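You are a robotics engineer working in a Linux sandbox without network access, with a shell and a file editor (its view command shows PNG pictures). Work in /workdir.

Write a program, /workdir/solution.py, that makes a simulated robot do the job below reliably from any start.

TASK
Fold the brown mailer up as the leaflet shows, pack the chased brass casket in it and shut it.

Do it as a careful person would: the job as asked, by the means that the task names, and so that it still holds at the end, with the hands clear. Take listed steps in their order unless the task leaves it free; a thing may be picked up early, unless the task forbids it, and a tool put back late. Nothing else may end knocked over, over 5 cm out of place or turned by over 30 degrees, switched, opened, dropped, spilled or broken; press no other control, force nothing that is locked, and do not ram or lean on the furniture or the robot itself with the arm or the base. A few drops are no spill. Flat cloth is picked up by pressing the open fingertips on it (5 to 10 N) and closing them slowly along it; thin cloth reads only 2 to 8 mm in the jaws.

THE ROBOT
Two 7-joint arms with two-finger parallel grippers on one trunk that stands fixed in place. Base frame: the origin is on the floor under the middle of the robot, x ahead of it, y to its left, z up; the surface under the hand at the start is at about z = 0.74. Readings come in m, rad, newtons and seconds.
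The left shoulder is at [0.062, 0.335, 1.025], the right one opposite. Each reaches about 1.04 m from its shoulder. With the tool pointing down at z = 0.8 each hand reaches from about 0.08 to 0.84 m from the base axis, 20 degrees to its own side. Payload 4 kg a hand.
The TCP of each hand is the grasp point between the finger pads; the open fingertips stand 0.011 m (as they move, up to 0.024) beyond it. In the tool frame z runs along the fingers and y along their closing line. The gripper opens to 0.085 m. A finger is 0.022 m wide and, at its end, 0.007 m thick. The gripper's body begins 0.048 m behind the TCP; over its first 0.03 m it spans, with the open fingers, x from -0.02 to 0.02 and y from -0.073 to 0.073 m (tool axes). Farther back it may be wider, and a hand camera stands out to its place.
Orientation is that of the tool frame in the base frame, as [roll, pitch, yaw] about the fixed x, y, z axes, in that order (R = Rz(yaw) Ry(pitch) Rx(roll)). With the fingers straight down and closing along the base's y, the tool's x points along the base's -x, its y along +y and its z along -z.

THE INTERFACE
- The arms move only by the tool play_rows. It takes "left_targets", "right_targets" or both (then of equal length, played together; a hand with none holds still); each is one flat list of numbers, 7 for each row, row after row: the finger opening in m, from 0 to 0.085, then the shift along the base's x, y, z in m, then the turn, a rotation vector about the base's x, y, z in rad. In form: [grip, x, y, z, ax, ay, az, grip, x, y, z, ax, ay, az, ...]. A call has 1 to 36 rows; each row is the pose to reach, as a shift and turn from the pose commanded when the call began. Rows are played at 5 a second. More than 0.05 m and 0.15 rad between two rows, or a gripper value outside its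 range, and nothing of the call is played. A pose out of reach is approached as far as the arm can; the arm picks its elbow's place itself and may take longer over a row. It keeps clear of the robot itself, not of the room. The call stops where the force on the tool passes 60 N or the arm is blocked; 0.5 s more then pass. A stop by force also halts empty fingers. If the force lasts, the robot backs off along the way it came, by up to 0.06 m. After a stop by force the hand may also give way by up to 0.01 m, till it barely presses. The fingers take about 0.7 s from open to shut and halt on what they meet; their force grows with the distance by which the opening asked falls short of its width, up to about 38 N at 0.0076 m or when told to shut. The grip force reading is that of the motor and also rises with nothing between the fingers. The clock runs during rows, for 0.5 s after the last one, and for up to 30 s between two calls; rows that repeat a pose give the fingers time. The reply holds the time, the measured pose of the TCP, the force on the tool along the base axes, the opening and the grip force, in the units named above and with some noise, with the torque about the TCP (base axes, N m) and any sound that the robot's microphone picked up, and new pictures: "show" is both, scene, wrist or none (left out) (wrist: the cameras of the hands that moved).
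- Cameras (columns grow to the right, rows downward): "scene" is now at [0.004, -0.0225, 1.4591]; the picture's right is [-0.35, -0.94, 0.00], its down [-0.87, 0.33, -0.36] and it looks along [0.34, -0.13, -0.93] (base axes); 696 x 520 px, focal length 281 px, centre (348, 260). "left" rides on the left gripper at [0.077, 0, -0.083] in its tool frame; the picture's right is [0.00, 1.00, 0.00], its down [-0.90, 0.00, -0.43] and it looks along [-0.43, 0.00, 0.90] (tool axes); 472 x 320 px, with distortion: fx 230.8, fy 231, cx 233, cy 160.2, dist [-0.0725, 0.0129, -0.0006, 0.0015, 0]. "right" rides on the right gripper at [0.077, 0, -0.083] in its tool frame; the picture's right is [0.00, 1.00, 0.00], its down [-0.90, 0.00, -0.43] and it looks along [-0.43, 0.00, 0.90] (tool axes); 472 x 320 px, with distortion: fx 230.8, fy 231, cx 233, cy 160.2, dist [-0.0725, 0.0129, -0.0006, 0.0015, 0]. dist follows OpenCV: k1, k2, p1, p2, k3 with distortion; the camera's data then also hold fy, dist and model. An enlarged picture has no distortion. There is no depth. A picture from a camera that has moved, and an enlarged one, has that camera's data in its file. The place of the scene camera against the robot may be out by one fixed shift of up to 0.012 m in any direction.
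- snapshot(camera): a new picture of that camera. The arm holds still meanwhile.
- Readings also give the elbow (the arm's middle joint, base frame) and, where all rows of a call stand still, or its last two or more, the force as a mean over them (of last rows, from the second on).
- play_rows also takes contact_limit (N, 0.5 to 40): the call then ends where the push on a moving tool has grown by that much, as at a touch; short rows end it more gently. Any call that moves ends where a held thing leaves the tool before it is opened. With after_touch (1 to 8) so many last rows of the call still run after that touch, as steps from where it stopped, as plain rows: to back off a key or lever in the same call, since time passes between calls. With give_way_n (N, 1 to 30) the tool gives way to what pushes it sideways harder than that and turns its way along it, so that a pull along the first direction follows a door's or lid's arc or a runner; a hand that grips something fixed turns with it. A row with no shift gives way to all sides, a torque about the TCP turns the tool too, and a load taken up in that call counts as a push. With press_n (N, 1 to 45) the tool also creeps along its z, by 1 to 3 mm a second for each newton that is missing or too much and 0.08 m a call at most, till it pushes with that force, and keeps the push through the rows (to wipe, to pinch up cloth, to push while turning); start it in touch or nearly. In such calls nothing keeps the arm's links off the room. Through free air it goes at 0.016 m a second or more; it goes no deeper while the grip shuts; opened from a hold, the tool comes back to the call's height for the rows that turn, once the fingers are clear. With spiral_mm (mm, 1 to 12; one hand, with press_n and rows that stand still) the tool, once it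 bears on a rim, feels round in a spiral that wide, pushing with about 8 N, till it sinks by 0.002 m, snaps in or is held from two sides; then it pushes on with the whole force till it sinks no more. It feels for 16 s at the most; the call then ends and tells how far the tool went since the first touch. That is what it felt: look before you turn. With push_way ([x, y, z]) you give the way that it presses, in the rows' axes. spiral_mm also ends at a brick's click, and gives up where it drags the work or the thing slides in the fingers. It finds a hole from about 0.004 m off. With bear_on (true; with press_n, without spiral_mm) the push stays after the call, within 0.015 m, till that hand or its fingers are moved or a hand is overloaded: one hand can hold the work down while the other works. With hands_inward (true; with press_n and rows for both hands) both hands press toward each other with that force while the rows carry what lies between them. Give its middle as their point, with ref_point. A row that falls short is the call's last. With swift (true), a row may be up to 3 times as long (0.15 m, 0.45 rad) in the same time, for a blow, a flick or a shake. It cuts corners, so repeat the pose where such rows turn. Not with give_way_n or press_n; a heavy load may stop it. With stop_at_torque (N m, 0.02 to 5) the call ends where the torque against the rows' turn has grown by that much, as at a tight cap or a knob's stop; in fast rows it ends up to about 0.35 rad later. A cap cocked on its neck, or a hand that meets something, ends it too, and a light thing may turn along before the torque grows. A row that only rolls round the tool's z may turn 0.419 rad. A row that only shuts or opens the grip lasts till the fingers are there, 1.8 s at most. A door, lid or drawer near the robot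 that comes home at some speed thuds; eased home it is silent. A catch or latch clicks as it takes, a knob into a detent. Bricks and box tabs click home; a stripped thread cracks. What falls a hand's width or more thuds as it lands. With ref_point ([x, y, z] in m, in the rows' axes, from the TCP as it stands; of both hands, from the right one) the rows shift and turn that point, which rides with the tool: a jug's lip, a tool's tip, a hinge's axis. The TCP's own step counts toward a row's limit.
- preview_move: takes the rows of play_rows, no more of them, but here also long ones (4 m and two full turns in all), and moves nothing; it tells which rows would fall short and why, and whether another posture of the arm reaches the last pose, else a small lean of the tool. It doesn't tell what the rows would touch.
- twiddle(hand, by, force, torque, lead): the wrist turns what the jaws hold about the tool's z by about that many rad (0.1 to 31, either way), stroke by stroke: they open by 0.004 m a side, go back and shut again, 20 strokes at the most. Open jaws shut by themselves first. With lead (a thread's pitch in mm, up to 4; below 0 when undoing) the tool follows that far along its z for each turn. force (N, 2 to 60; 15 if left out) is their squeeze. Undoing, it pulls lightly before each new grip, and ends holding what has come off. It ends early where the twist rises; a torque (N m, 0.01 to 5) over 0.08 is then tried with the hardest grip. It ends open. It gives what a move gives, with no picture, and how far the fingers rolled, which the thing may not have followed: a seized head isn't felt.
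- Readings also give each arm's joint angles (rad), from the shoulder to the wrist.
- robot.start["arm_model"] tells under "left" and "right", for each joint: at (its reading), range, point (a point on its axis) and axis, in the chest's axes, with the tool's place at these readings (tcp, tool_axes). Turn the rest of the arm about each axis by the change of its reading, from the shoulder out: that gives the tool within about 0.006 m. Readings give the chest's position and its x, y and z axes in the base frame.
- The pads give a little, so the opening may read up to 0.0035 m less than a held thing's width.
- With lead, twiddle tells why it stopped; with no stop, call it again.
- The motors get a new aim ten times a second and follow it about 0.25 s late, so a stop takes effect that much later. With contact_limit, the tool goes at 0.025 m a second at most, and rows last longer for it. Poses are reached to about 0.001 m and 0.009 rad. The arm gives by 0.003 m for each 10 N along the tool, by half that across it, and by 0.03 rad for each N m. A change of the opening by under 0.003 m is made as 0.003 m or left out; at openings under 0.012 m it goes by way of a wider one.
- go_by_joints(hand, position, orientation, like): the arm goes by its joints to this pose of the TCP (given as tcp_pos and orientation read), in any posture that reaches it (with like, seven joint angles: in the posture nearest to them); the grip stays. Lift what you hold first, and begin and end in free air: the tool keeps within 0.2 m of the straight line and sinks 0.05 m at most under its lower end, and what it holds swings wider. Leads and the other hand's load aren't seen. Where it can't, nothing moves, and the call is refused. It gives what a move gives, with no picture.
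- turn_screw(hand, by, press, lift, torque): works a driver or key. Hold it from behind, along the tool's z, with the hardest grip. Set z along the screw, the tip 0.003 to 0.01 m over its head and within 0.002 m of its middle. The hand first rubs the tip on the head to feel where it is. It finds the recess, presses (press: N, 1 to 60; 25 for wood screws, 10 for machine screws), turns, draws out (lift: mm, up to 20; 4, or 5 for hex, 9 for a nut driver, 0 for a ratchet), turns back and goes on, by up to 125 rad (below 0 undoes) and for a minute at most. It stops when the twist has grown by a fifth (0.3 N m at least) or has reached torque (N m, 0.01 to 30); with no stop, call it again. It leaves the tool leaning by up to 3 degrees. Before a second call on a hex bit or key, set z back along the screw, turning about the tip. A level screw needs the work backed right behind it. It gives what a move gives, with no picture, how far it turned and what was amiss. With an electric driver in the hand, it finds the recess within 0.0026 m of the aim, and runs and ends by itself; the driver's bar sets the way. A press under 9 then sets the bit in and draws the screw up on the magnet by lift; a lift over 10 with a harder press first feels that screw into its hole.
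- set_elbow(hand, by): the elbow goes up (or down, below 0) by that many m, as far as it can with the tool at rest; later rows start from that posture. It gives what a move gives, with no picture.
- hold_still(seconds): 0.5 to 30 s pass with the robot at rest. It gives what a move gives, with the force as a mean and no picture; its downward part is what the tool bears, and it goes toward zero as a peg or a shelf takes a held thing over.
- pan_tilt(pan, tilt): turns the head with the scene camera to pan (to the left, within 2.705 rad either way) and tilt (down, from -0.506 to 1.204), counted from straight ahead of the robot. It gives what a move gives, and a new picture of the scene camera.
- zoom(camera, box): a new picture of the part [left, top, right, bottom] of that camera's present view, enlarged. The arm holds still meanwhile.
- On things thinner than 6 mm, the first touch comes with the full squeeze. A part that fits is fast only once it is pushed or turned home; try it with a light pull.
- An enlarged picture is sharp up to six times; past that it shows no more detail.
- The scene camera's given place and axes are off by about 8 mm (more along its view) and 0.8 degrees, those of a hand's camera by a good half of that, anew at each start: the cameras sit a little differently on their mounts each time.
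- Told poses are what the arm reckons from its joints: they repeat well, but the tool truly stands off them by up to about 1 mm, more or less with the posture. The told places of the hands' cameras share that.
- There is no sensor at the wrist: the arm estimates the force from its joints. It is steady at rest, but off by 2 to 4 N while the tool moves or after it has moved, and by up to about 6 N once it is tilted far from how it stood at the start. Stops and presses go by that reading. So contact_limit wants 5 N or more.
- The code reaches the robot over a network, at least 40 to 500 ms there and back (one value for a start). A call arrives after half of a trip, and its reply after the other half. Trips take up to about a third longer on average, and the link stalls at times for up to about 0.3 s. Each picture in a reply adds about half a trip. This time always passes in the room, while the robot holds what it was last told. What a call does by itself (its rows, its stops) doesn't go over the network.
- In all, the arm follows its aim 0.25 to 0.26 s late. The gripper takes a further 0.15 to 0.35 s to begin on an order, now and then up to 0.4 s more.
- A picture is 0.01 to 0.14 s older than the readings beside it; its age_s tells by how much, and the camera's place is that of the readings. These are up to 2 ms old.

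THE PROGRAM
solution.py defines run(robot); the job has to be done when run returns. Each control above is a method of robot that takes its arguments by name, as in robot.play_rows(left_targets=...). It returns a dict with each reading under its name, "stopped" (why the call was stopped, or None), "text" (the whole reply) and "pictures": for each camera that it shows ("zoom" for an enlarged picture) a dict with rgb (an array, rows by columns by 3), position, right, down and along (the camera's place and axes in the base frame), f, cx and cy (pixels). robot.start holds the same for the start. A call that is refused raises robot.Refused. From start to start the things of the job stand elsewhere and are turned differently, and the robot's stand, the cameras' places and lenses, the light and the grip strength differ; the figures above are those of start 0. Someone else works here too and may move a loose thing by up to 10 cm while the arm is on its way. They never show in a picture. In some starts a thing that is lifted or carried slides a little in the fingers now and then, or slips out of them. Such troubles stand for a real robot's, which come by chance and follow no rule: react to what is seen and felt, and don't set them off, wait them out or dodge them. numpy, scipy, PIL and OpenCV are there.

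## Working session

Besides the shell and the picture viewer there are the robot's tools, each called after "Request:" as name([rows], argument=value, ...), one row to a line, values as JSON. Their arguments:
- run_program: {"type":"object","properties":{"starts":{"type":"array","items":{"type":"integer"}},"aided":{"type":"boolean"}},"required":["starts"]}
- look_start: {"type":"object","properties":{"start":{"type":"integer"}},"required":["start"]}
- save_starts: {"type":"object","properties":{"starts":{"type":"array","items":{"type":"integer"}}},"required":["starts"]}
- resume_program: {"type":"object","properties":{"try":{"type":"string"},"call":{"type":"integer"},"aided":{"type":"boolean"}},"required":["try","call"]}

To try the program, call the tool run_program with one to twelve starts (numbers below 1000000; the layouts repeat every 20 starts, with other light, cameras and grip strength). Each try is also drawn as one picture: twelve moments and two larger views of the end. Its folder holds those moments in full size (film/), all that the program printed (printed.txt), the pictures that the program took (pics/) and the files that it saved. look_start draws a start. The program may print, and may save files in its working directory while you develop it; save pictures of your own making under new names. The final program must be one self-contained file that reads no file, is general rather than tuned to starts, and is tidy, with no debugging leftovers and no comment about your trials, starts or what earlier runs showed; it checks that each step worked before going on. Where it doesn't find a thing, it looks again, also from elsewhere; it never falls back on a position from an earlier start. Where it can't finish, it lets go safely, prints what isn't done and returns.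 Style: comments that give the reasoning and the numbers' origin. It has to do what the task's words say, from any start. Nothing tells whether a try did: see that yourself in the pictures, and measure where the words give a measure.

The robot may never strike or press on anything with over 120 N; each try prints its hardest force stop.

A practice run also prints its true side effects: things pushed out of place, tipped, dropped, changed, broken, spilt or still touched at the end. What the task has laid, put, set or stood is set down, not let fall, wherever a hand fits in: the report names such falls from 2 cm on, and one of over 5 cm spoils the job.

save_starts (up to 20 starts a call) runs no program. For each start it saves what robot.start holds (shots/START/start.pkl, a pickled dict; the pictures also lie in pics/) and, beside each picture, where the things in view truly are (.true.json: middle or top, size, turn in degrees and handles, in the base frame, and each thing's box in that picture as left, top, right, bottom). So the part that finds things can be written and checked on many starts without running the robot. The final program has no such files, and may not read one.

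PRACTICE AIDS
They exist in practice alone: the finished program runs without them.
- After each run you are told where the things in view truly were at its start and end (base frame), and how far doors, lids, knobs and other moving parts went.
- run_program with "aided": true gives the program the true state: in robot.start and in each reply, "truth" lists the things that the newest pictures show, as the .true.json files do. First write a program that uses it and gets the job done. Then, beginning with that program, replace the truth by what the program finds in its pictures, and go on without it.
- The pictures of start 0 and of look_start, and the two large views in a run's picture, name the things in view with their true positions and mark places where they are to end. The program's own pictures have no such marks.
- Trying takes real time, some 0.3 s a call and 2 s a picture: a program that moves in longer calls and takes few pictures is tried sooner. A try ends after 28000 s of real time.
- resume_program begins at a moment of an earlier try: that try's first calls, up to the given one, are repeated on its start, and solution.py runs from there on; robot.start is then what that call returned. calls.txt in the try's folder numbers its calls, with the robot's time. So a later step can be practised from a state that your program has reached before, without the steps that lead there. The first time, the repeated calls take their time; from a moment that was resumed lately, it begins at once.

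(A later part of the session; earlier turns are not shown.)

```bash
cd /workdir && cat > dev/d.sh <<'E'
#!/bin/bash
# d.sh RUN STAGE [filter of angle names to drop]
awk -v s="$2" '/^#/{p=($2==s)} p' /workdir/runs/$1/detail.txt | sed -E "s/ (${3:-ZZ})=-?[0-9]+//g; s/ +/ /g; s/\[ /[/g" | cut -c1-${4:-190}
E
chmod +x dev/d.sh; dev/d.sh 044_start0 roll_side+1 'L|LFE|LBE'; dev/d.sh 044_start17 roll_side+1 'L|LFE|LBE';  dev/d.sh 044_start8 roll_side+1 'L|LFE|LBE' | tail -6; dev/d.sh 044_start17 raise_side-1 'L|R..' 300| tail -4; dev/d.sh 044_start0 wing+1 'L|R..' 400
```

```text
# roll_side+1 [0.68, 0.83, -0.27, 1.5, 0.51, 0.78, 1.91] [-0.9, 0.58, -1.03, 1.87, 0.42, 0.98, 2.41]
179 374 play r [162.1 0.5 83.9] o0.0 F[-0.2 -1. -0.4] | BW=92 RFE=86 RIW=4 ROW=48 RWT=21 | [-0.2 -1.5 0.2] 0 
180 380 play r [48.9 0. 30.8] o0.0 F[-2.2 -0.3 3.3] | BW=92 FW=85 RBE=90 RFE=90 RIW=67 ROW=90 RWT=69 | [-1.8 -1.6 -0.6] 0 
181 384 hold | BW=92 FW=85 RBE=90 RFE=89 RIW=67 ROW=89 RWT=70 | [-1.7 -1.6 -0.2] 0 
182 387 play r [119.9 -0.1 99.6] o0.0 F[-1.6 0.1 -1.4] | BW=92 RBE=88 RFE=86 RIW=36 ROW=50 RWT=39 | [-1.1 -0.8 -0.3] 0 
183 389 play r [137.3 0.4 86.1] o54.0 F[-0.5 -0.7 1. ] | BW=92 RBE=88 RFE=86 RIW=36 ROW=50 RWT=39 | [-0.7 -1.5 -0. ] 0 
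184 396 play r [83.5 -0.1 12. ] o23.1 F[2.4 -1.9 3.1] | BW=92 FW=85 RBE=90 RFE=89 RIW=90 ROW=89 RWT=74 | [-0.8 -0.4 -0.1] 0 
185 398 play r [90.4 -0.1 10.3] o9.2 F[2.2 -0.7 1.3] | BW=92 FW=85 RBE=90 RFE=90 RIW=111 ROW=90 RWT=69 | [-0.8 -0.4 -0.1] 0 
186 401 play r [88.9 0.4 99.1] o30.0 F[0.7 -0.3 0.3] | BW=92 RBE=88 RFE=86 RIW=58 ROW=51 RWT=41 | [1.2 -2.5 1.3] 0 
187 403 play r [207.8 -32.4 150. ] o0.0 F[-0.2 0.8 -0.2] | BW=92 FW=85 RIW=58 RWT=41 | [1.1 -2.2 1.2] 0 
# roll_side+1 [0.59, 0.81, -0.35, 1.56, 0.6, 0.76, 1.86] [-0.81, 0.53, -0.95, 1.89, 0.35, 0.95, 2.42]
164 408 play r [162.6 -0.4 84.4] o0.0 F[-0.8 -0.6 0.1] | BW=89 RFE=84 RIW=3 ROW=48 RWT=22 | [0.3 -0.7 0.6] 0 
165 414 play r [48.6 0.2 30.9] o0.0 F[-2.4 -0.7 5. ] | BW=90 FW=85 RBE=90 RFE=90 RIW=39 ROW=90 RWT=95 | [-0.8 0.2 0. ] 0 
166 419 hold | BW=90 FW=86 RBE=90 RFE=89 RIW=37 ROW=90 RWT=97 | [-0.6 -0.1 0.2] 0 
167 422 play r [120.2 0. 99.2] o0.0 F[-2.1 -1.3 -1.6] | BW=89 RBE=86 RFE=84 RIW=19 ROW=51 RWT=55 | [0. -0.7 0.5] 0 
168 424 play r [137.4 0.9 85.7] o53.6 F[-0.7 -0. 0.2] | BW=89 RBE=86 RFE=84 RIW=19 ROW=51 RWT=55 | [0. -0.5 0.5] 0 
169 432 play r [82.2 0.4 12.7] o24.8 F[0.9 -1. 2.9] | BW=90 FW=86 RBE=89 RFE=90 RIW=63 ROW=89 RWT=97 | [0. 0.2 0.5] 0 
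170 434 play r [90.5 1.3 13.4] o9.5 F[-0.6 -1.7 8.2] | BW=90 FW=86 RBE=90 RFE=90 RIW=109 ROW=90 RWT=71 | [0.4 -0.1 0.6] 0 
171 436 play r [90.2 0.1 100.6] o30.1 F[-1.7 -1.3 -2.3] | BW=90 RBE=90 RFE=89 RIW=100 ROW=90 RWT=79 | [0. -0.3 0.5] 0 
172 439 play r [208.7 -36.2 150.2] o0.0 F[0.9 -1. -0.8] | BW=90 FW=86 RIW=99 RWT=80 | [0. -0.3 0.5] 0 
175 379 play r [117.4 0. 98.7] o0.0 F[0. 0.5 0.1] | BW=92 RBE=88 RFE=82 RIW=39 ROW=51 RWT=38 | [-2. 1. 0.2] 0 
176 381 play r [135.6 0.1 84.9] o54.1 F[0.1 0.9 -0.2] | BW=92 RBE=88 RFE=82 RIW=39 ROW=51 RWT=38 | [-2. 1.2 0.2] 0 
177 388 play r [81.2 -0.2 10.9] o23.7 F[3. -0.8 -1.6] | BW=92 FW=82 RBE=89 RFE=89 RIW=96 ROW=89 RWT=67 | [-2.7 1.9 -0.3] 0 
178 390 play r [88.4 -0.2 8.9] o9.3 F[2.7 -2.2 0.3] | BW=92 FW=82 RBE=90 RFE=90 RIW=112 ROW=90 RWT=68 | [-2.8 2. -0.1] 0 
179 392 play r [88.4 -0.1 99.4] o30.1 F[1.7 -0.1 -0.7] | BW=92 RBE=88 RFE=82 RIW=59 ROW=51 RWT=39 | [0. -0.6 1.4] 1 
180 394 play r [207.5 -26.1 149. ] o0.0 F[0. 0.3 -0.8] | BW=92 FW=82 RIW=59 RWT=39 | [0. -0.6 1.5] 0 
198 488 play l [-140.4 -1. 55.8] o50.0 F[-3.1 0.3 0.4] | BW=90 FW=88 LBE=82 LFE=83 LIW=12 LOW=12 LWT=48 | [-0.4 0.5 0.3] 0 
199 491 play l [-161.4 -0.4 49.3] o2.9 F[3.2 1.2 -0.8] | BW=90 FW=88 LBE=82 LFE=83 LIW=13 LOW=12 LWT=48 | [-0.4 0.5 0.3] 0 
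200 493 play l [-161.4 -0.4 49.2] o2.9 F[3.2 1.3 -0.7] | BW=90 FW=88 LBE=82 LFE=83 LIW=13 LOW=12 LWT=48 | [-0.4 0.5 0.3] 0 
201 498 play l [-81.6 0.8 95.1] o2.9 F[-0.5 1.3 -1.7] | BW=89 FW=88 LBE=89 LFE=88 LOW=80 LWT=26 | [1. -9.7 -0. ] 0 the left wrist leant on something, up to 8 N | stopped in row 20 (right hand): the force on the tool passed its limit at 60 N (the readings are from after the stop) (hand on the
# wing+1 [0.34, 0.49, -0.27, 1.7, 0.0, 0.89, 2.13] [-0.31, 0.88, -0.79, 1.93, 0.74, 0.6, 2.35]
257 554 play r [27.3 -5.1 16. ] o0.0 F[-0. -1.1 0.2] | BW=61 FW=84 LBE=82 LFE=85 LIW=60 LOW=50 LWT=39 | [-1. -1.6 -0.3] 0 
258 557 play r [206. -43.7 150.4] o0.0 F[-0.1 0.5 0.3] | FW=84 LBE=82 LFE=85 LIW=60 LOW=50 LWT=39 LLW=72 | [-1.1 -1.6 -0.3] 0 
259 559 play l [-23.9 -4.8 11.5] o0.0 F[0.6 -0.3 1.4] | BW=61 FW=84 LBE=82 LFE=85 LIW=69 LOW=42 LWT=43 LLW=72 | [-1. -1.6 -0.3] 0 
260 561 play l [-24.3 -4.5 3.1] o0.0 F[1.2 -0.3 3.4] | BW=64 FW=84 LBE=76 LFE=85 LIW=74 LOW=36 LWT=44 LLW=72 | [-0.8 -1.4 -0.5] 0 stopped in row 5 (left hand): the force on the tool changed by as much as was asked; the commanded pose now lies on the row's line
261 562 play l [-22.9 -4. 2.2] o0.0 F[-9.8 -6.6 34.4] | BW=64 FW=84 LBE=76 LFE=85 LIW=75 LOW=34 LWT=44 LLW=72 | [-0.2 -2.2 -0.6] 0 
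262 567 play r [144.2 108.1 153. ] o21.2 F[-0.5 -2.3 0.4] | BW=64 FW=84 LBE=76 LFE=85 LIW=75 LOW=34 LWT=44 LLW=72 | [-0.2 -2.2 -0.6] 0 right hand out of reach, approached as far as the arm can: row 12 (row 12: joint 6 at its end (1 is at the shoulder); short by 0.0
```

```bash
cd /workdir; ls; ls src dev runs | head -120; wc -l src/*.py
```

```text
dev
geo.py
pics
runs
shots
solution.py
src
start0
dev:
b.sh
d.sh
e1.py
e10.py
e11.py
e12.py
e13.py
e14.py
e2.py
e3.py
e4.py
e5.py
e6.py
e7.py
e8.py
e9.py
kin.py
lib.py
lib2.py
m2.py
m3.py
mk.sh
mock.py
r.py
s2.py
s3.py
s4.py
s5.py
sh2.sh
show.sh
st.py
t1.py
t2.py
tools.py
v1.py
v2.py
v3.py
v4.py
v5.py
v6.py
vt.py

runs:
002_start3
003_start16
004_start18
005_start18
006_start18
007_start18
008_start18
009_start18
010_start18
011_start18
012_start12
012_start13
012_start19
013_start12
013_start13
013_start38
014_start18
015_start0
016_start0
017_start0
018_start0
019_start0
020_start0
021_start0
022_start0
023_start0
024_start0
025_start0
026_start0
027_start0
028_start0
029_start0
030_start0
031_start0
032_start0
033_start0
034_start0
035_start0
036_start0
037_start0
038_start0
039_start0
040_start0
041_start0
042_start0
043_start0
043_start12
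043_start17
043_start2
043_start5
043_start8
044_start0
044_start12
044_start17
044_start8

src:
a_base.py
b_vision.py
c_job.py
z_collect.py
z_dev.py
  224 src/a_base.py
  376 src/b_vision.py
  579 src/c_job.py
   38 src/z_collect.py
   67 src/z_dev.py
 1284 total
```

```bash
cd /workdir; cat src/a_base.py
```

```text
"""Fold a roll-end mailer (FEFCO 0427) as its leaflet shows, pack the casket and shut the lid.

Lengths are in mm and angles in degrees, except in the calls to the robot. The mailer's own frame has
u to its right, v toward its lid and w up from the table, with the origin under the middle of its base.
A side is +1 (right) or -1 (left), an end +1 (back) or -1 (front).
"""
import re
from collections import namedtuple

import cv2
import numpy as np
from scipy.spatial.transform import Rotation

TABLE = 740.0                    # height of the table top
CARD = 2.8                       # thickness of the board; its creases lie half way up
CASKET = np.array([92.0, 52.0, 31.0])
HAND = {1: "right", -1: "left"}
END = {1: "back", -1: "front"}
EX, EY, EZ = np.eye(3)


class Setback(Exception):
    """A step did not go as planned."""


# ---------------------------------------------------------------- geometry

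def sin(a):
    return np.sin(np.radians(a))


def cos(a):
    return np.cos(np.radians(a))


def polar(a):
    return np.array([cos(a), sin(a)])


def unit(v):
    return np.asarray(v, float) / np.linalg.norm(v)


def wrap(a, period=360.0):
    return (a + period / 2) % period - period / 2


def turn(axis, a=1.0):
    """Rotation by a degrees about an axis; the axis' length scales the angle."""
    return Rotation.from_rotvec(np.asarray(axis, float) * np.radians(a)).as_matrix()


def rotvec(R):
    return Rotation.from_matrix(R).as_rotvec()


def aim(z, x):
    """Tool axes with the fingers along z and the camera on the side of x."""
    z = unit(z)
    x = unit(x - z * np.dot(x, z))
    return np.column_stack([x, np.cross(z, x), z])


def down(roll=0.0, front=0.0, right=0.0):
    """Fingers down, closing along u, camera toward the robot; then rolled anticlockwise and leant,
    wrist first, toward the mailer's front and right."""
    return turn(EX, front) @ turn(EY, right) @ turn(EZ, roll) @ aim(-EZ, -EY)


def blend(keys, n):
    """The first key and n even steps from each key to the next."""
    keys = np.array(keys, float)
    return [keys[0]] + [a + (b - a) * t for a, b in zip(keys, keys[1:]) for t in np.arange(1, n + 1) / n]


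def reach_of(opening):
    """How far the fingertips stand beyond the TCP: they swing forward as they shut."""
    return np.interp(opening, [20, 35, 50, 70, 85], [24.4, 23.2, 21.3, 16.8, 11.3])


class Pose(namedtuple("Pose", "tcp R opening")):
    @property
    def tip(self):
        return self.tcp + self.R[:, 2] * reach_of(self.opening)

    def moved(self, shift):
        return self._replace(tcp=self.tcp + shift)

    def opened(self, opening):
        return self._replace(opening=opening)


class Frame:
    """A place on the table: x, y and the turn of its u axis in the robot's base frame."""

    def __init__(self, x, y, yaw):
        self.place = np.array([x, y, yaw], float)
        self.origin = np.array([x, y, TABLE])
        self.R = turn(EZ, yaw)

    def world(self, points):
        return self.origin + np.asarray(points, float) @ self.R.T

    def local(self, points):
        return (points - self.origin) @ self.R

    def tip(self, point, R, opening=0.0):
        """The pose that puts the middle between the fingertips at a point of this frame."""
        R = self.R @ R
        return Pose(self.world(point) - R[:, 2] * reach_of(opening), R, opening)


# ---------------------------------------------------------------- the arms

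class Arms:
    """Plays absolute poses; the robot wants them relative to the pose last commanded."""

    def __init__(self, robot):
        self.robot = robot
        self.reply = robot.start
        self.sent = {h: self.measured(h) for h in HAND.values()}
        self.clicks = 0

    def call(self, name, **arguments):
        try:
            reply = getattr(self.robot, name)(**arguments)
        except self.robot.Refused as why:
            raise Setback(f"{name} was refused: {why}") from why
        if "left_tcp_pos" in reply:
            self.reply = reply
        for heard in re.findall(r"heard:(.*)", reply["text"]):
            self.clicks += heard.count("click")
        return reply

    def measured(self, hand):
        R = Rotation.from_euler("xyz", self.reply[hand + "_orientation"]).as_matrix()
        return Pose(np.array(self.reply[hand + "_tcp_pos"]) * 1000, R, self.opening(hand))

    def opening(self, hand):
        return float(np.clip(self.reply[hand + "_opening"] * 1000, 0, 85))

    def resync(self, hand):
        self.sent[hand] = self.measured(hand).opened(self.sent[hand].opening)

    def wait(self, seconds):
        return self.call("hold_still", seconds=seconds)

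    def rows(self, hand, poses, step):
        """Straight lines through the poses, within the robot's 0.15 rad a row."""
        rows, a = [], self.sent[hand]
        for b in poses:
            swing = rotvec(b.R @ a.R.T)
            n = max(1, int(np.ceil(max(np.linalg.norm(b.tcp - a.tcp) / step, np.linalg.norm(swing) / 0.14))))
            rows += [Pose(a.tcp + (b.tcp - a.tcp) * t, turn(swing, np.degrees(t)) @ a.R,
                          a.opening + (b.opening - a.opening) * t) for t in np.arange(1, n + 1) / n]
            a = b
        return rows

    def go(self, paths, step=40.0, holding=False, **options):
        """Takes each hand through its poses, step mm a row. True if a touch ended the move."""
        rows = {h: self.rows(h, poses, step) for h, poses in paths.items()}
        total = max(len(r) for r in rows.values())
        rows = {h: r + r[-1:] * (total - len(r)) for h, r in rows.items()}
        done = 0
        while done < total:
            batch = {h: r[done:done + 36] for h, r in rows.items()}
            targets = {h + "_targets": [float(x) for p in r for x in (
                np.clip(p.opening, 0, 85) / 1000, *(p.tcp - self.sent[h].tcp) / 1000,
                *rotvec(p.R @ self.sent[h].R.T))] for h, r in batch.items()}
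            reply = self.call("play_rows", **targets, **options)
            for h, r in batch.items():
                self.sent[h] = r[-1]
            why = reply["stopped"] or ("a pose is out of reach" if "out of reach" in reply["text"] else None)
            if why:
                for h in rows:
                    self.resync(h)
                if "contact_limit" in options and "as was asked" in why:
                    return True
                row = re.search(r"row (\d+)", why)
                if holding or "left the tool" not in why or not row:
                    raise Setback(why)
                # Springy card that slips off a finger reads as a lost load: go on from there.
                rest = {h: r[min(done + int(row[1]), total) - 1:] for h, r in rows.items()}
                return self.go(rest, step, **options)
            if "press_n" in options:
                # The commanded pose has crept down, to 0.3 mm a newton under the measured one.
                for h in rows:
                    sunk = self.measured(h).tcp[2] - self.sent[h].tcp[2] - 0.3 * options["press_n"]
                    self.sent[h] = self.sent[h].moved(EZ * sunk)
            done += 36
        return False

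    def move(self, hand, poses, step=40.0, **options):
        return self.go({hand: poses}, step, **options)

    def repose(self, hand, pose, joints):
        """To a pose in the posture nearest to these joint angles."""
        self.call("go_by_joints", hand=hand, position=(pose.tcp / 1000).tolist(), like=joints,
                  orientation=Rotation.from_matrix(pose.R).as_euler("xyz").tolist())
        self.resync(hand)

    def grip(self, hand, opening, rows=4, **options):
        """Opens or shuts on the spot; what the fingers then read."""
        self.move(hand, [self.sent[hand].opened(opening)] * rows, **options)
        return self.opening(hand)

    def press(self, hand, newtons, rows=4, **options):
        self.move(hand, [self.sent[hand]] * rows, press_n=newtons, push_way=[0, 0, -1], **options)

    def lift(self, *hands, by=30.0):
        """Straight up off a press, which leaves the commanded pose unknown until the hand is free."""
        self.go({h: [self.sent[h].moved(EZ * by)] for h in hands}, 10)
        for h in hands:
            self.resync(h)

    def insist(self, hand, pose):
        """The arm gives under a sideways load: command past the pose until the tip is there."""
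        for _ in range(3):
            lag = pose.tip - self.measured(hand).opened(pose.opening).tip
            if np.linalg.norm(lag) < 1.2:
                break
            past = self.sent[hand].tcp - pose.tcp + 1.25 * lag
            self.move(hand, [pose.moved(past * min(1, 22 / np.linalg.norm(past)))], 4)
```

```bash
cd /workdir; cat src/b_vision.py
```

```text
# ---------------------------------------------------------------- the mailer's shape

Panel = namedtuple("Panel", "parent hinge out outline")


def blank_panels():
    """The flat blank as measured in pictures: each panel's parent, a point of its crease, the way
    from that crease into it, and its outline."""
    def both(half):
        return half + [(-u, v) for u, v in half[::-1]]

    notch = [(10.5 * sin(a), -111 + 10.5 * cos(a)) for a in (0, 30, 60, 90)]
    corner = [(56.5 + 22 * cos(a), 243.5 + 22 * sin(a)) for a in (0, 22, 45, 68, 90)]
    panels = {
        "base": Panel(None, (0, 0), (0, 1), both([(93, -54), (93, 54)])),
        "front wall": Panel("base", (0, -54), (0, -1), both(notch + [(90.5, -111), (90.5, -54)])),
        "back wall": Panel("base", (0, 54), (0, 1), both([(90.5, 54), (90.5, 111)])),
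        "lid": Panel("back wall", (0, 111), (0, 1), both([(82, 111), (82, 215.5)])),
        "tuck": Panel("lid", (0, 215.5), (0, 1), both([(78.5, 215.5)] + corner)),
    }
    inner = [(157, 52.5), (213.4, 49), (213.4, 40), (216.5, 38), (216.5, 19), (213.4, 17)]
    wing = [(82, 113), (90, 114.5), (100, 119.5), (110, 130), (120, 142), (130, 158), (130, 193), (82, 209.5)]
    for s, side in HAND.items():
        def add(name, parent, u, outline):
            panels[f"{side} {name}"] = Panel(parent, (s * u, 0), (s, 0), [(s * a, b) for a, b in outline])

        for e, end in END.items():
            add(f"{end} ear", f"{end} wall", 90,
                [(u, e * v) for u, v in ((90, 57), (137, 57), (140.5, 61), (140.5, 93), (116, 107.5), (90, 108))])
        add("outer wall", "base", 93, [(93, 56), (150, 56), (150, -56), (93, -56)])
        add("wall top", f"{side} outer wall", 150, [(150, 52.5), (157, 52.5), (157, -52.5), (150, -52.5)])
        add("inner wall", f"{side} wall top", 157, inner + [(u, -v) for u, v in inner[::-1]])
        add("wing", "lid", 82, wing)
    return panels


class Shape:
    """The jointed blank. Its state is x, y, yaw and then the fold of each panel against its parent."""

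    def __init__(self):
        self.panels = blank_panels()
        self.names = list(self.panels)
        self.parent = [self.names.index(p.parent) if p.parent else -1 for p in self.panels.values()]
        self.hinge = np.array([(*p.hinge, CARD / 2) for p in self.panels.values()])
        self.axis = np.array([np.cross((*p.out, 0), EZ) for p in self.panels.values()])
        self.map = np.full((600, 600), 255, np.uint8)       # which panel lies where, 1 mm a cell
        for k, p in enumerate(self.panels.values()):
            cv2.fillPoly(self.map, [np.int32((np.array(p.outline) + 300) * 16)], k, shift=4)
        samples = []
        for k, p in enumerate(self.panels.values()):
            ring = np.array(p.outline, float)
            for a, b in zip(ring, np.roll(ring, -1, 0)):
                n = int(np.linalg.norm(b - a) / 5 + 0.3)
                for t in (np.arange(n) + 0.5) / max(n, 1):
                    point, along = a + (b - a) * t, unit(b - a)
                    out = np.array([along[1], -along[0]])
                    out *= -1 if self.panel_at(point + 2.5 * out) == k else 1
                    beyond = self.panel_at(point + 2.5 * out)
                    if beyond == 255 or self.parent[beyond] != k:   # a crease counts with its child only
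                        samples.append((k, beyond == self.parent[k], *point, CARD / 2, *along, 0, *out, 0))
        samples = np.array(samples)
        self.owner, self.crease = samples[:, 0].astype(int), samples[:, 1] > 0
        self.points, self.along, self.out = np.split(samples[:, 2:], 3, 1)

    def index(self, name):
        return 2 + self.names.index(name)

    def panel_at(self, points):
        cell = np.clip(np.rint(points[..., :2] + 300), 0, 599).astype(int)
        return self.map[cell[..., 1], cell[..., 0]]

    def placed(self, state):
        """Rotation and shift that take each panel from the flat blank to where it is."""
        folds = Rotation.from_rotvec(self.axis * np.radians(state[2:, None])).as_matrix()
        frame = Frame(*state[:3])
        R, t = [frame.R], [frame.origin]
        for fold, parent, hinge in list(zip(folds, self.parent, self.hinge))[1:]:
            R.append(R[parent] @ fold)
            t.append(t[parent] + R[parent] @ (hinge - fold @ hinge))
        return np.array(R), np.array(t)

    def world(self, placed, owner, points):
        return np.einsum("nij,nj->ni", placed[0][owner], points) + placed[1][owner]

    def edges(self, state, view):
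        """The edge samples that a view shows: their numbers, places on the flat blank, places in
        the room and directions."""
        R, t = placed = self.placed(state)
        eye = np.einsum("kji,kj->ki", R, view.eye - t)      # the camera as each panel sees it
        to_eye = eye[self.owner] - self.points
        # Where the cut face turns away, the edge seen is that of the nearer skin.
        skin = self.crease | (np.sum(to_eye * self.out, 1) < 0)
        flat = self.points + np.outer(skin * np.sign(to_eye[:, 2]) * CARD / 2, EZ)
        points = self.world(placed, self.owner, flat)
        shown = view.shows(points) & ~(self.crease & (abs(state[2 + self.owner]) < 30))
        for k in range(len(R)):
            local = (points - t[k]) @ R[k]
            ray = eye[k] - local
            part = (CARD / 2 - local[:, 2]) / np.where(abs(ray[:, 2]) > 1e-6, ray[:, 2], 1e-6)
            between = (part * np.linalg.norm(ray, axis=1) > 4) & (part < 1) & (self.owner != k)
            shown &= ~(between & (self.panel_at(local + part[:, None] * ray) == k))
        chosen = np.flatnonzero(shown)
        along = np.einsum("nij,nj->ni", R[self.owner[chosen]], self.along[chosen])
        return chosen, flat[chosen], points[chosen], along


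# ---------------------------------------------------------------- pictures

def sample(image, pixels):
    """An image's values at any array of pixel positions."""
    flat = np.float32(pixels).reshape(-1, 2)
    padded = np.resize(flat, (len(flat) // 4096 + 1, 4096, 2))
    values = cv2.remap(image, padded, None, cv2.INTER_LINEAR)
    return values.reshape(-1, *image.shape[2:])[:len(flat)].reshape(*pixels.shape[:-1], *image.shape[2:])


def camera_place(picture):
    return np.array(picture["position"]) * 1000, np.array([picture[k] for k in ("right", "down", "along")]).T


def arm_spheres(arms, camera):
    """Centres and radii of balls that cover what of the robot can stand in a camera's way."""
    balls = []
    for hand in HAND.values():
        tcp, R, opening = pose = arms.measured(hand)
        rods = [(pose.tip + R @ (0, s * (opening / 2 + 4), -8), tcp + R @ (0, s * 52, -55), 17) for s in HAND]
        if hand != camera:
            wrist, elbow = tcp + R @ (0, 0, -315), np.array(arms.reply[hand + "_elbow"]) * 1000
            rods += [(tcp + R @ (0, -50, -70), tcp + R @ (0, 50, -70), 28), (tcp + R @ (0, 0, -95), wrist, 55),
                     (tcp + R @ (75, 0, -95), tcp + R @ (45, 0, -160), 42), (wrist, elbow, 60)]
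        for a, b, r in rods:
            balls += [(*p, r) for p in np.linspace(a, b, int(np.linalg.norm(b - a) / r * 1.5) + 2)]
    return np.array(balls)


class View:
    """An enlarged (so undistorted) picture, with the correction of its camera's told place."""

    def __init__(self, camera, picture, balls):
        self.camera, self.balls = camera, balls
        self.log = np.log(np.float32(picture["rgb"]) + 8)   # contrast then does not depend on the light
        self.f, self.centre = picture["f"], np.array([picture["cx"], picture["cy"]]) - 0.5
        self.told = camera_place(picture)
        self.tensors = {}
        self.correct(np.zeros(6))

    def correct(self, error):
        eye, axes = self.told
        self.eye, self.axes = eye + axes @ error[:3], axes @ turn(error[3:])

    def project(self, points):
        d = (points - self.eye) @ self.axes
        return self.centre + self.f * d[..., :2] / np.maximum(d[..., 2:], 1)

    def shows(self, points):
        pixels = self.project(points)
        shown = np.all((pixels > 4) & (pixels < np.array(self.log.shape[1::-1]) - 5), -1)
        ray = points - self.eye
        far = np.linalg.norm(ray, axis=-1)
        for ball in self.balls:
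            centre = ball[:3] - self.eye
            depth = ray @ centre / far
            shown &= (centre @ centre - depth ** 2 > ball[3] ** 2) | (depth > far + ball[3]) | (depth < 0)
        return shown

    def across(self, points, along):
        """Pixels of edge samples, the unit normals of their edges, and pixels per mm there."""
        pixels = self.project(points)
        step = self.project(points + along) - pixels
        normals = step[..., ::-1] * (1, -1) / (np.linalg.norm(step, axis=-1, keepdims=True) + 1e-9)
        return pixels, normals, self.f / np.linalg.norm(points - self.eye, axis=-1)

    def contrast(self, pixels, normals, blur):
        """From 0 to 1, how plain an edge with these normals is, in the picture blurred by so many pixels."""
        blur = max(0.5, 2 ** (round(2 * np.log2(blur)) / 2))
        if blur not in self.tensors:
            dy, dx = np.gradient(cv2.GaussianBlur(self.log, (0, 0), blur), axis=(0, 1))
            tensor = np.dstack([(dx * dx - dy * dy).mean(2), (2 * dx * dy).mean(2)]) * 2 * np.pi * (blur ** 2 + 1)
            self.tensors[blur] = cv2.GaussianBlur(np.float32(tensor), (0, 0), blur)
        tensor, (nx, ny) = sample(self.tensors[blur], pixels), np.moveaxis(normals, -1, 0)
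        square = np.maximum(tensor[..., 0] * (nx * nx - ny * ny) + tensor[..., 1] * 2 * nx * ny, 0)
        return square / (square + 0.15 ** 2)                # wood grain stays under a step of 15 %

    def plan(self, xs, ys, height=0.0):
        """The level plane so high over the table as seen from above (rows x, columns y), and what of it shows."""
        grid = np.dstack([*np.meshgrid(xs, ys, indexing="ij"), np.full((len(xs), len(ys)), TABLE + height)])
        return sample(self.log, self.project(grid)), self.shows(grid)


class Eyes:
    """The three cameras, each with the correction of its told place."""

    def __init__(self, arms):
        self.arms = arms
        self.wide = dict(arms.robot.start["pictures"])
        self.errors = {camera: np.zeros(6) for camera in ("scene", *HAND.values())}

    def turn_head(self, pan, tilt):
        self.wide["scene"] = self.arms.call("pan_tilt", pan=pan, tilt=tilt)["pictures"]["scene"]

    def view(self, camera, points):
        """An enlarged view of these points; None if they lie outside that camera's picture."""
        wide = self.wide[camera]
        eye, axes = camera_place(wide)
        if camera != "scene":
            tcp, R, _ = self.arms.measured(camera)
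            eye, axes = tcp + R @ (77, 0, -83), R @ turn(EY, -25.5) @ turn(EZ, 90)
        d = (points - eye) @ axes
        pixels = (wide["cx"], wide["cy"]) + wide["f"] * d[:, :2] / np.maximum(d[:, 2:], 1)
        box = np.clip([pixels.min(0), pixels.max(0)], 0, wide["rgb"].shape[1::-1])
        if min(box[1] - box[0]) < 30:
            return None
        picture = self.arms.call("zoom", camera=camera, box=[int(x) for x in box.flat])["pictures"]["zoom"]
        view = View(camera, picture, arm_spheres(self.arms, camera))
        view.correct(self.errors[camera])
        return view


# ---------------------------------------------------------------- the table and what else is on it

def find_casket(view, around, span, floor=0.0):
    """The casket's frame, u along its length, or None. Its lid is a brass rim round a purple oval."""
    def best(x, y, span, cell, yaws):
        steps = np.arange(-span - 56, span + 57, cell)
        red, green, blue = np.moveaxis(view.plan(x + steps, y + steps, floor + CASKET[2])[0], 2, 0)
        yellow = np.clip(1.5 * green - blue - 0.5 * red, -0.3, 0.8)
        near = np.arange(-54, 54.1, cell)
        grid, found = np.dstack(np.meshgrid(near, near, indexing="ij")), []
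        for yaw in yaws:
            u, v = abs(grid @ polar(yaw)), abs(grid @ polar(yaw + 90))
            oval = np.hypot(u / 39, v / 19.5) < 1
            rim = (u < CASKET[0] / 2) & (v < CASKET[1] / 2) & ~oval
            match = cv2.matchTemplate(np.float32(yellow), np.float32(rim / rim.sum() - oval / oval.sum()), cv2.TM_CCORR)
            _, score, _, (column, row) = cv2.minMaxLoc(match)
            found.append((score, x + steps[row] + 54, y + steps[column] + 54, yaw))
        return max(found)

    _, x, y, yaw = best(*around[:2], span, 3, range(0, 180, 10))
    score, *place = best(x, y, 6, 0.5, yaw + np.arange(-8, 8.1))
    return Frame(*place) if score > 0.33 else None          # the lid gives about 0.6, wood and card under 0.2


class Table:
    """The table's front edge and the room left by the leaflet, from a view of the whole top."""
    XS, YS = np.arange(100.0, 900, 2), np.arange(-560.0, 400, 2)

    def __init__(self, view, blank):
        log, shown = view.plan(self.XS, self.YS)
        card = sample(view.log, view.project(blank.world([(u, v, 0) for u in (-50, 0, 50) for v in range(0, 200, 10)])))
        red, _, blue = np.moveaxis(cv2.blur(log, (3, 3)) - np.median(card, 0), 2, 0)
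        # Against the card, wood is about 0.1 warmer (log red over blue), paper 0.3 colder, floor colder still.
        warm = red - blue
        rise = np.roll(warm + red / 2, -3, 0) - np.roll(warm + red / 2, 3, 0)
        columns, lines = np.flatnonzero(abs(self.YS + 50) < 300), []
        for slope in np.arange(-0.1, 0.11, 0.01):
            rows = np.arange(22, 140)[:, None] + np.rint(slope * self.YS[columns] / 2).astype(int)
            score = np.clip(rise[rows, columns], -0.3, 0.6).mean(1) * (warm[rows + 10, columns].mean(1) > -0.15)
            lines.append((score.max(), self.XS[22 + score.argmax()], slope))
        _, self.edge, self.slope = max(lines)
        paper = shown & (blue > -0.35) & (warm < -0.11) & (self.XS > self.edge + 250)[:, None]
        _, blobs, sizes, _ = cv2.connectedComponentsWithStats(np.uint8(paper))
        paper = np.uint8(paper & (sizes[blobs, cv2.CC_STAT_AREA] > 800))      # not the casket's inlay
        paper[-1] = 1
        # The leaflet leans back, so all that lies behind its foot is taken.
        self.room = 2 * cv2.distanceTransform(1 - np.maximum.accumulate(paper), cv2.DIST_L2, 5)

    def inside(self, points):
        """How far points lie behind the front edge."""
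        return points[..., 0] - self.edge - self.slope * points[..., 1]

    def clearance(self, points):
        """The least distance of any of the points from the leaflet."""
        cells = np.clip((points[:, :2] - (self.XS[0], self.YS[0])) / 2, 0, np.array(self.room.shape) - 1)
        return self.room[tuple(cells.astype(int).T)].min()


# ---------------------------------------------------------------- fitting the shape to pictures

def plainness(shape, state, views, blur):
    """Sample numbers and contrasts of all edges that the views should show; blur in mm."""
    numbers, values = [np.zeros(0, int)], [np.zeros(0)]
    for view in views:
        chosen, _, points, along = shape.edges(state, view)
        if len(chosen):
            pixels, normals, scale = view.across(points, along)
            numbers.append(chosen)
            values.append(view.contrast(pixels, normals, blur * np.median(scale)))
    return np.concatenate(numbers), np.concatenate(values)


def search_place(shape, state, view, span, swing, step=15):
    """Tries the shape, folded as it is, at places within span mm and swing degrees; the best fit."""
    _, _, points, along = shape.edges(state, view)
    every = len(points) // 130 + 1
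    frame = Frame(*state[:3])
    points, along = frame.local(points[::every]), along[::every] @ frame.R
    steps = np.arange(-span, span + 1, step)
    shifts = np.stack(np.meshgrid(steps, steps, [0]), -1).reshape(-1, 1, 3)
    blur = 0.45 * step * view.f / np.linalg.norm(frame.origin - view.eye)
    found = []
    for yaw in state[2] + np.arange(-swing, swing + 0.1, step / 3):
        frame = Frame(*state[:2], yaw)
        pixels, normals, _ = view.across(frame.world(points) + shifts, along @ frame.R.T)
        score = view.contrast(pixels, normals, blur).sum(1)
        found += [(score[k], *(frame.place + shifts[k, 0])) for k in np.argsort(-score)[:6]]
    # On so coarse a grid the leaflet's ruling can score as well: refine several and then compare.
    places = []
    for _, *place in sorted(found, reverse=True):
        if len(places) < 6 and all(max(abs(np.subtract(place, p)) / (step, step, step / 3)) > 2.5 for p in places):
            places.append(place)
    slack = np.r_[20, 20, 5, np.zeros(len(state) - 3)]
    fits = [refine(shape, np.r_[place, state[3:]], [view], slack, reaches=(step, 8, 5, 3, 2)) for place in places]
    return max(fits, key=lambda fit: np.sum(plainness(shape, fit, [view], 1.5)[1] - 0.3))


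def search_fold(shape, state, views, name, angles):
    """The angle of one crease at which the most of the shape's edges lie on edges in the pictures."""
    scores, state = [], state.copy()
    for state[shape.index(name)] in angles:
        scores.append(np.sum(plainness(shape, state, views, 1.2)[1] - 0.3))
    state[shape.index(name)] = angles[np.argmax(scores)]
    return state


def nearest_edges(shape, state, view, reach):
    """Pairs the shape's edge samples with the plainest nearby edges across them."""
    chosen, flat, points, along = shape.edges(state, view)
    if len(chosen) < 10:
        return None
    pixels, normals, scale = view.across(points, along)
    steps = np.linspace(-2, 2, 41)
    lines = pixels[:, None] + (reach * scale[:, None] * steps)[..., None] * normals[:, None]
    profile = view.contrast(lines, normals[:, None], max(0.6, reach / 5) * np.median(scale))
    peaks = (profile[:, 1:-1] > profile[:, :-2]) & (profile[:, 1:-1] >= profile[:, 2:])
    merit = peaks * profile[:, 1:-1] * np.exp(-steps[1:-1] ** 2 / 2)
    rows, best = np.arange(len(chosen)), merit.argmax(1) + 1
    weight = profile[rows, best] * (merit.max(1) > 0.05)
    return shape.owner[chosen], flat, lines[rows, best], normals / scale[:, None], weight


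def refine(shape, state, views, slack, errors=None, reaches=(6, 4, 2.5, 1.5, 1.2)):
    """Robust least squares of the state, which is trusted to within slack. With errors (for each
    camera a shift and a turn in its own axes) these are fitted too, and changed in place."""
    cameras = list(errors or ())
    prior = np.r_[state, np.zeros(6 * len(cameras))]
    slack = np.r_[slack, np.tile([10, 10, 10, 1, 1, 1], len(cameras))]
    x, free = np.concatenate([state] + [errors[c] for c in cameras]), np.flatnonzero(slack)

    def unpack(x):
        for camera, error in zip(cameras, x[len(state):].reshape(-1, 6)):
            errors[camera] = error
            for view in views:
                if view.camera == camera:
                    view.correct(error)
        return x[:len(state)]

    def gaps(x, pairs):
        placed = shape.placed(unpack(x))
        return np.concatenate([np.sum((view.project(shape.world(placed, owner, flat)) - found) * normals, 1)
                               for view, (owner, flat, found, normals, _) in pairs])

    for reach in reaches:
        pairs = [(view, nearest_edges(shape, unpack(x), view, reach)) for view in views]
        pairs = [pair for pair in pairs if pair[1]]
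        if not pairs:
            break
        gap, weight = gaps(x, pairs), np.concatenate([pair[1][4] for pair in pairs])
        J = np.column_stack([(gaps(x + 0.05 * e, pairs) - gap) / 0.05 for e in np.eye(len(x))[free]])
        change, hold = np.zeros(len(free)), 4 / slack[free] ** 2    # one sample is good to about 2 mm
        for _ in range(6):
            Jw = J.T * weight / (1 + ((gap + J @ change) / (0.5 * reach)) ** 2)
            change = np.linalg.solve(Jw @ J + np.diag(hold), hold * (prior - x)[free] - Jw @ gap)
        x[free] += change
    return unpack(x)
```

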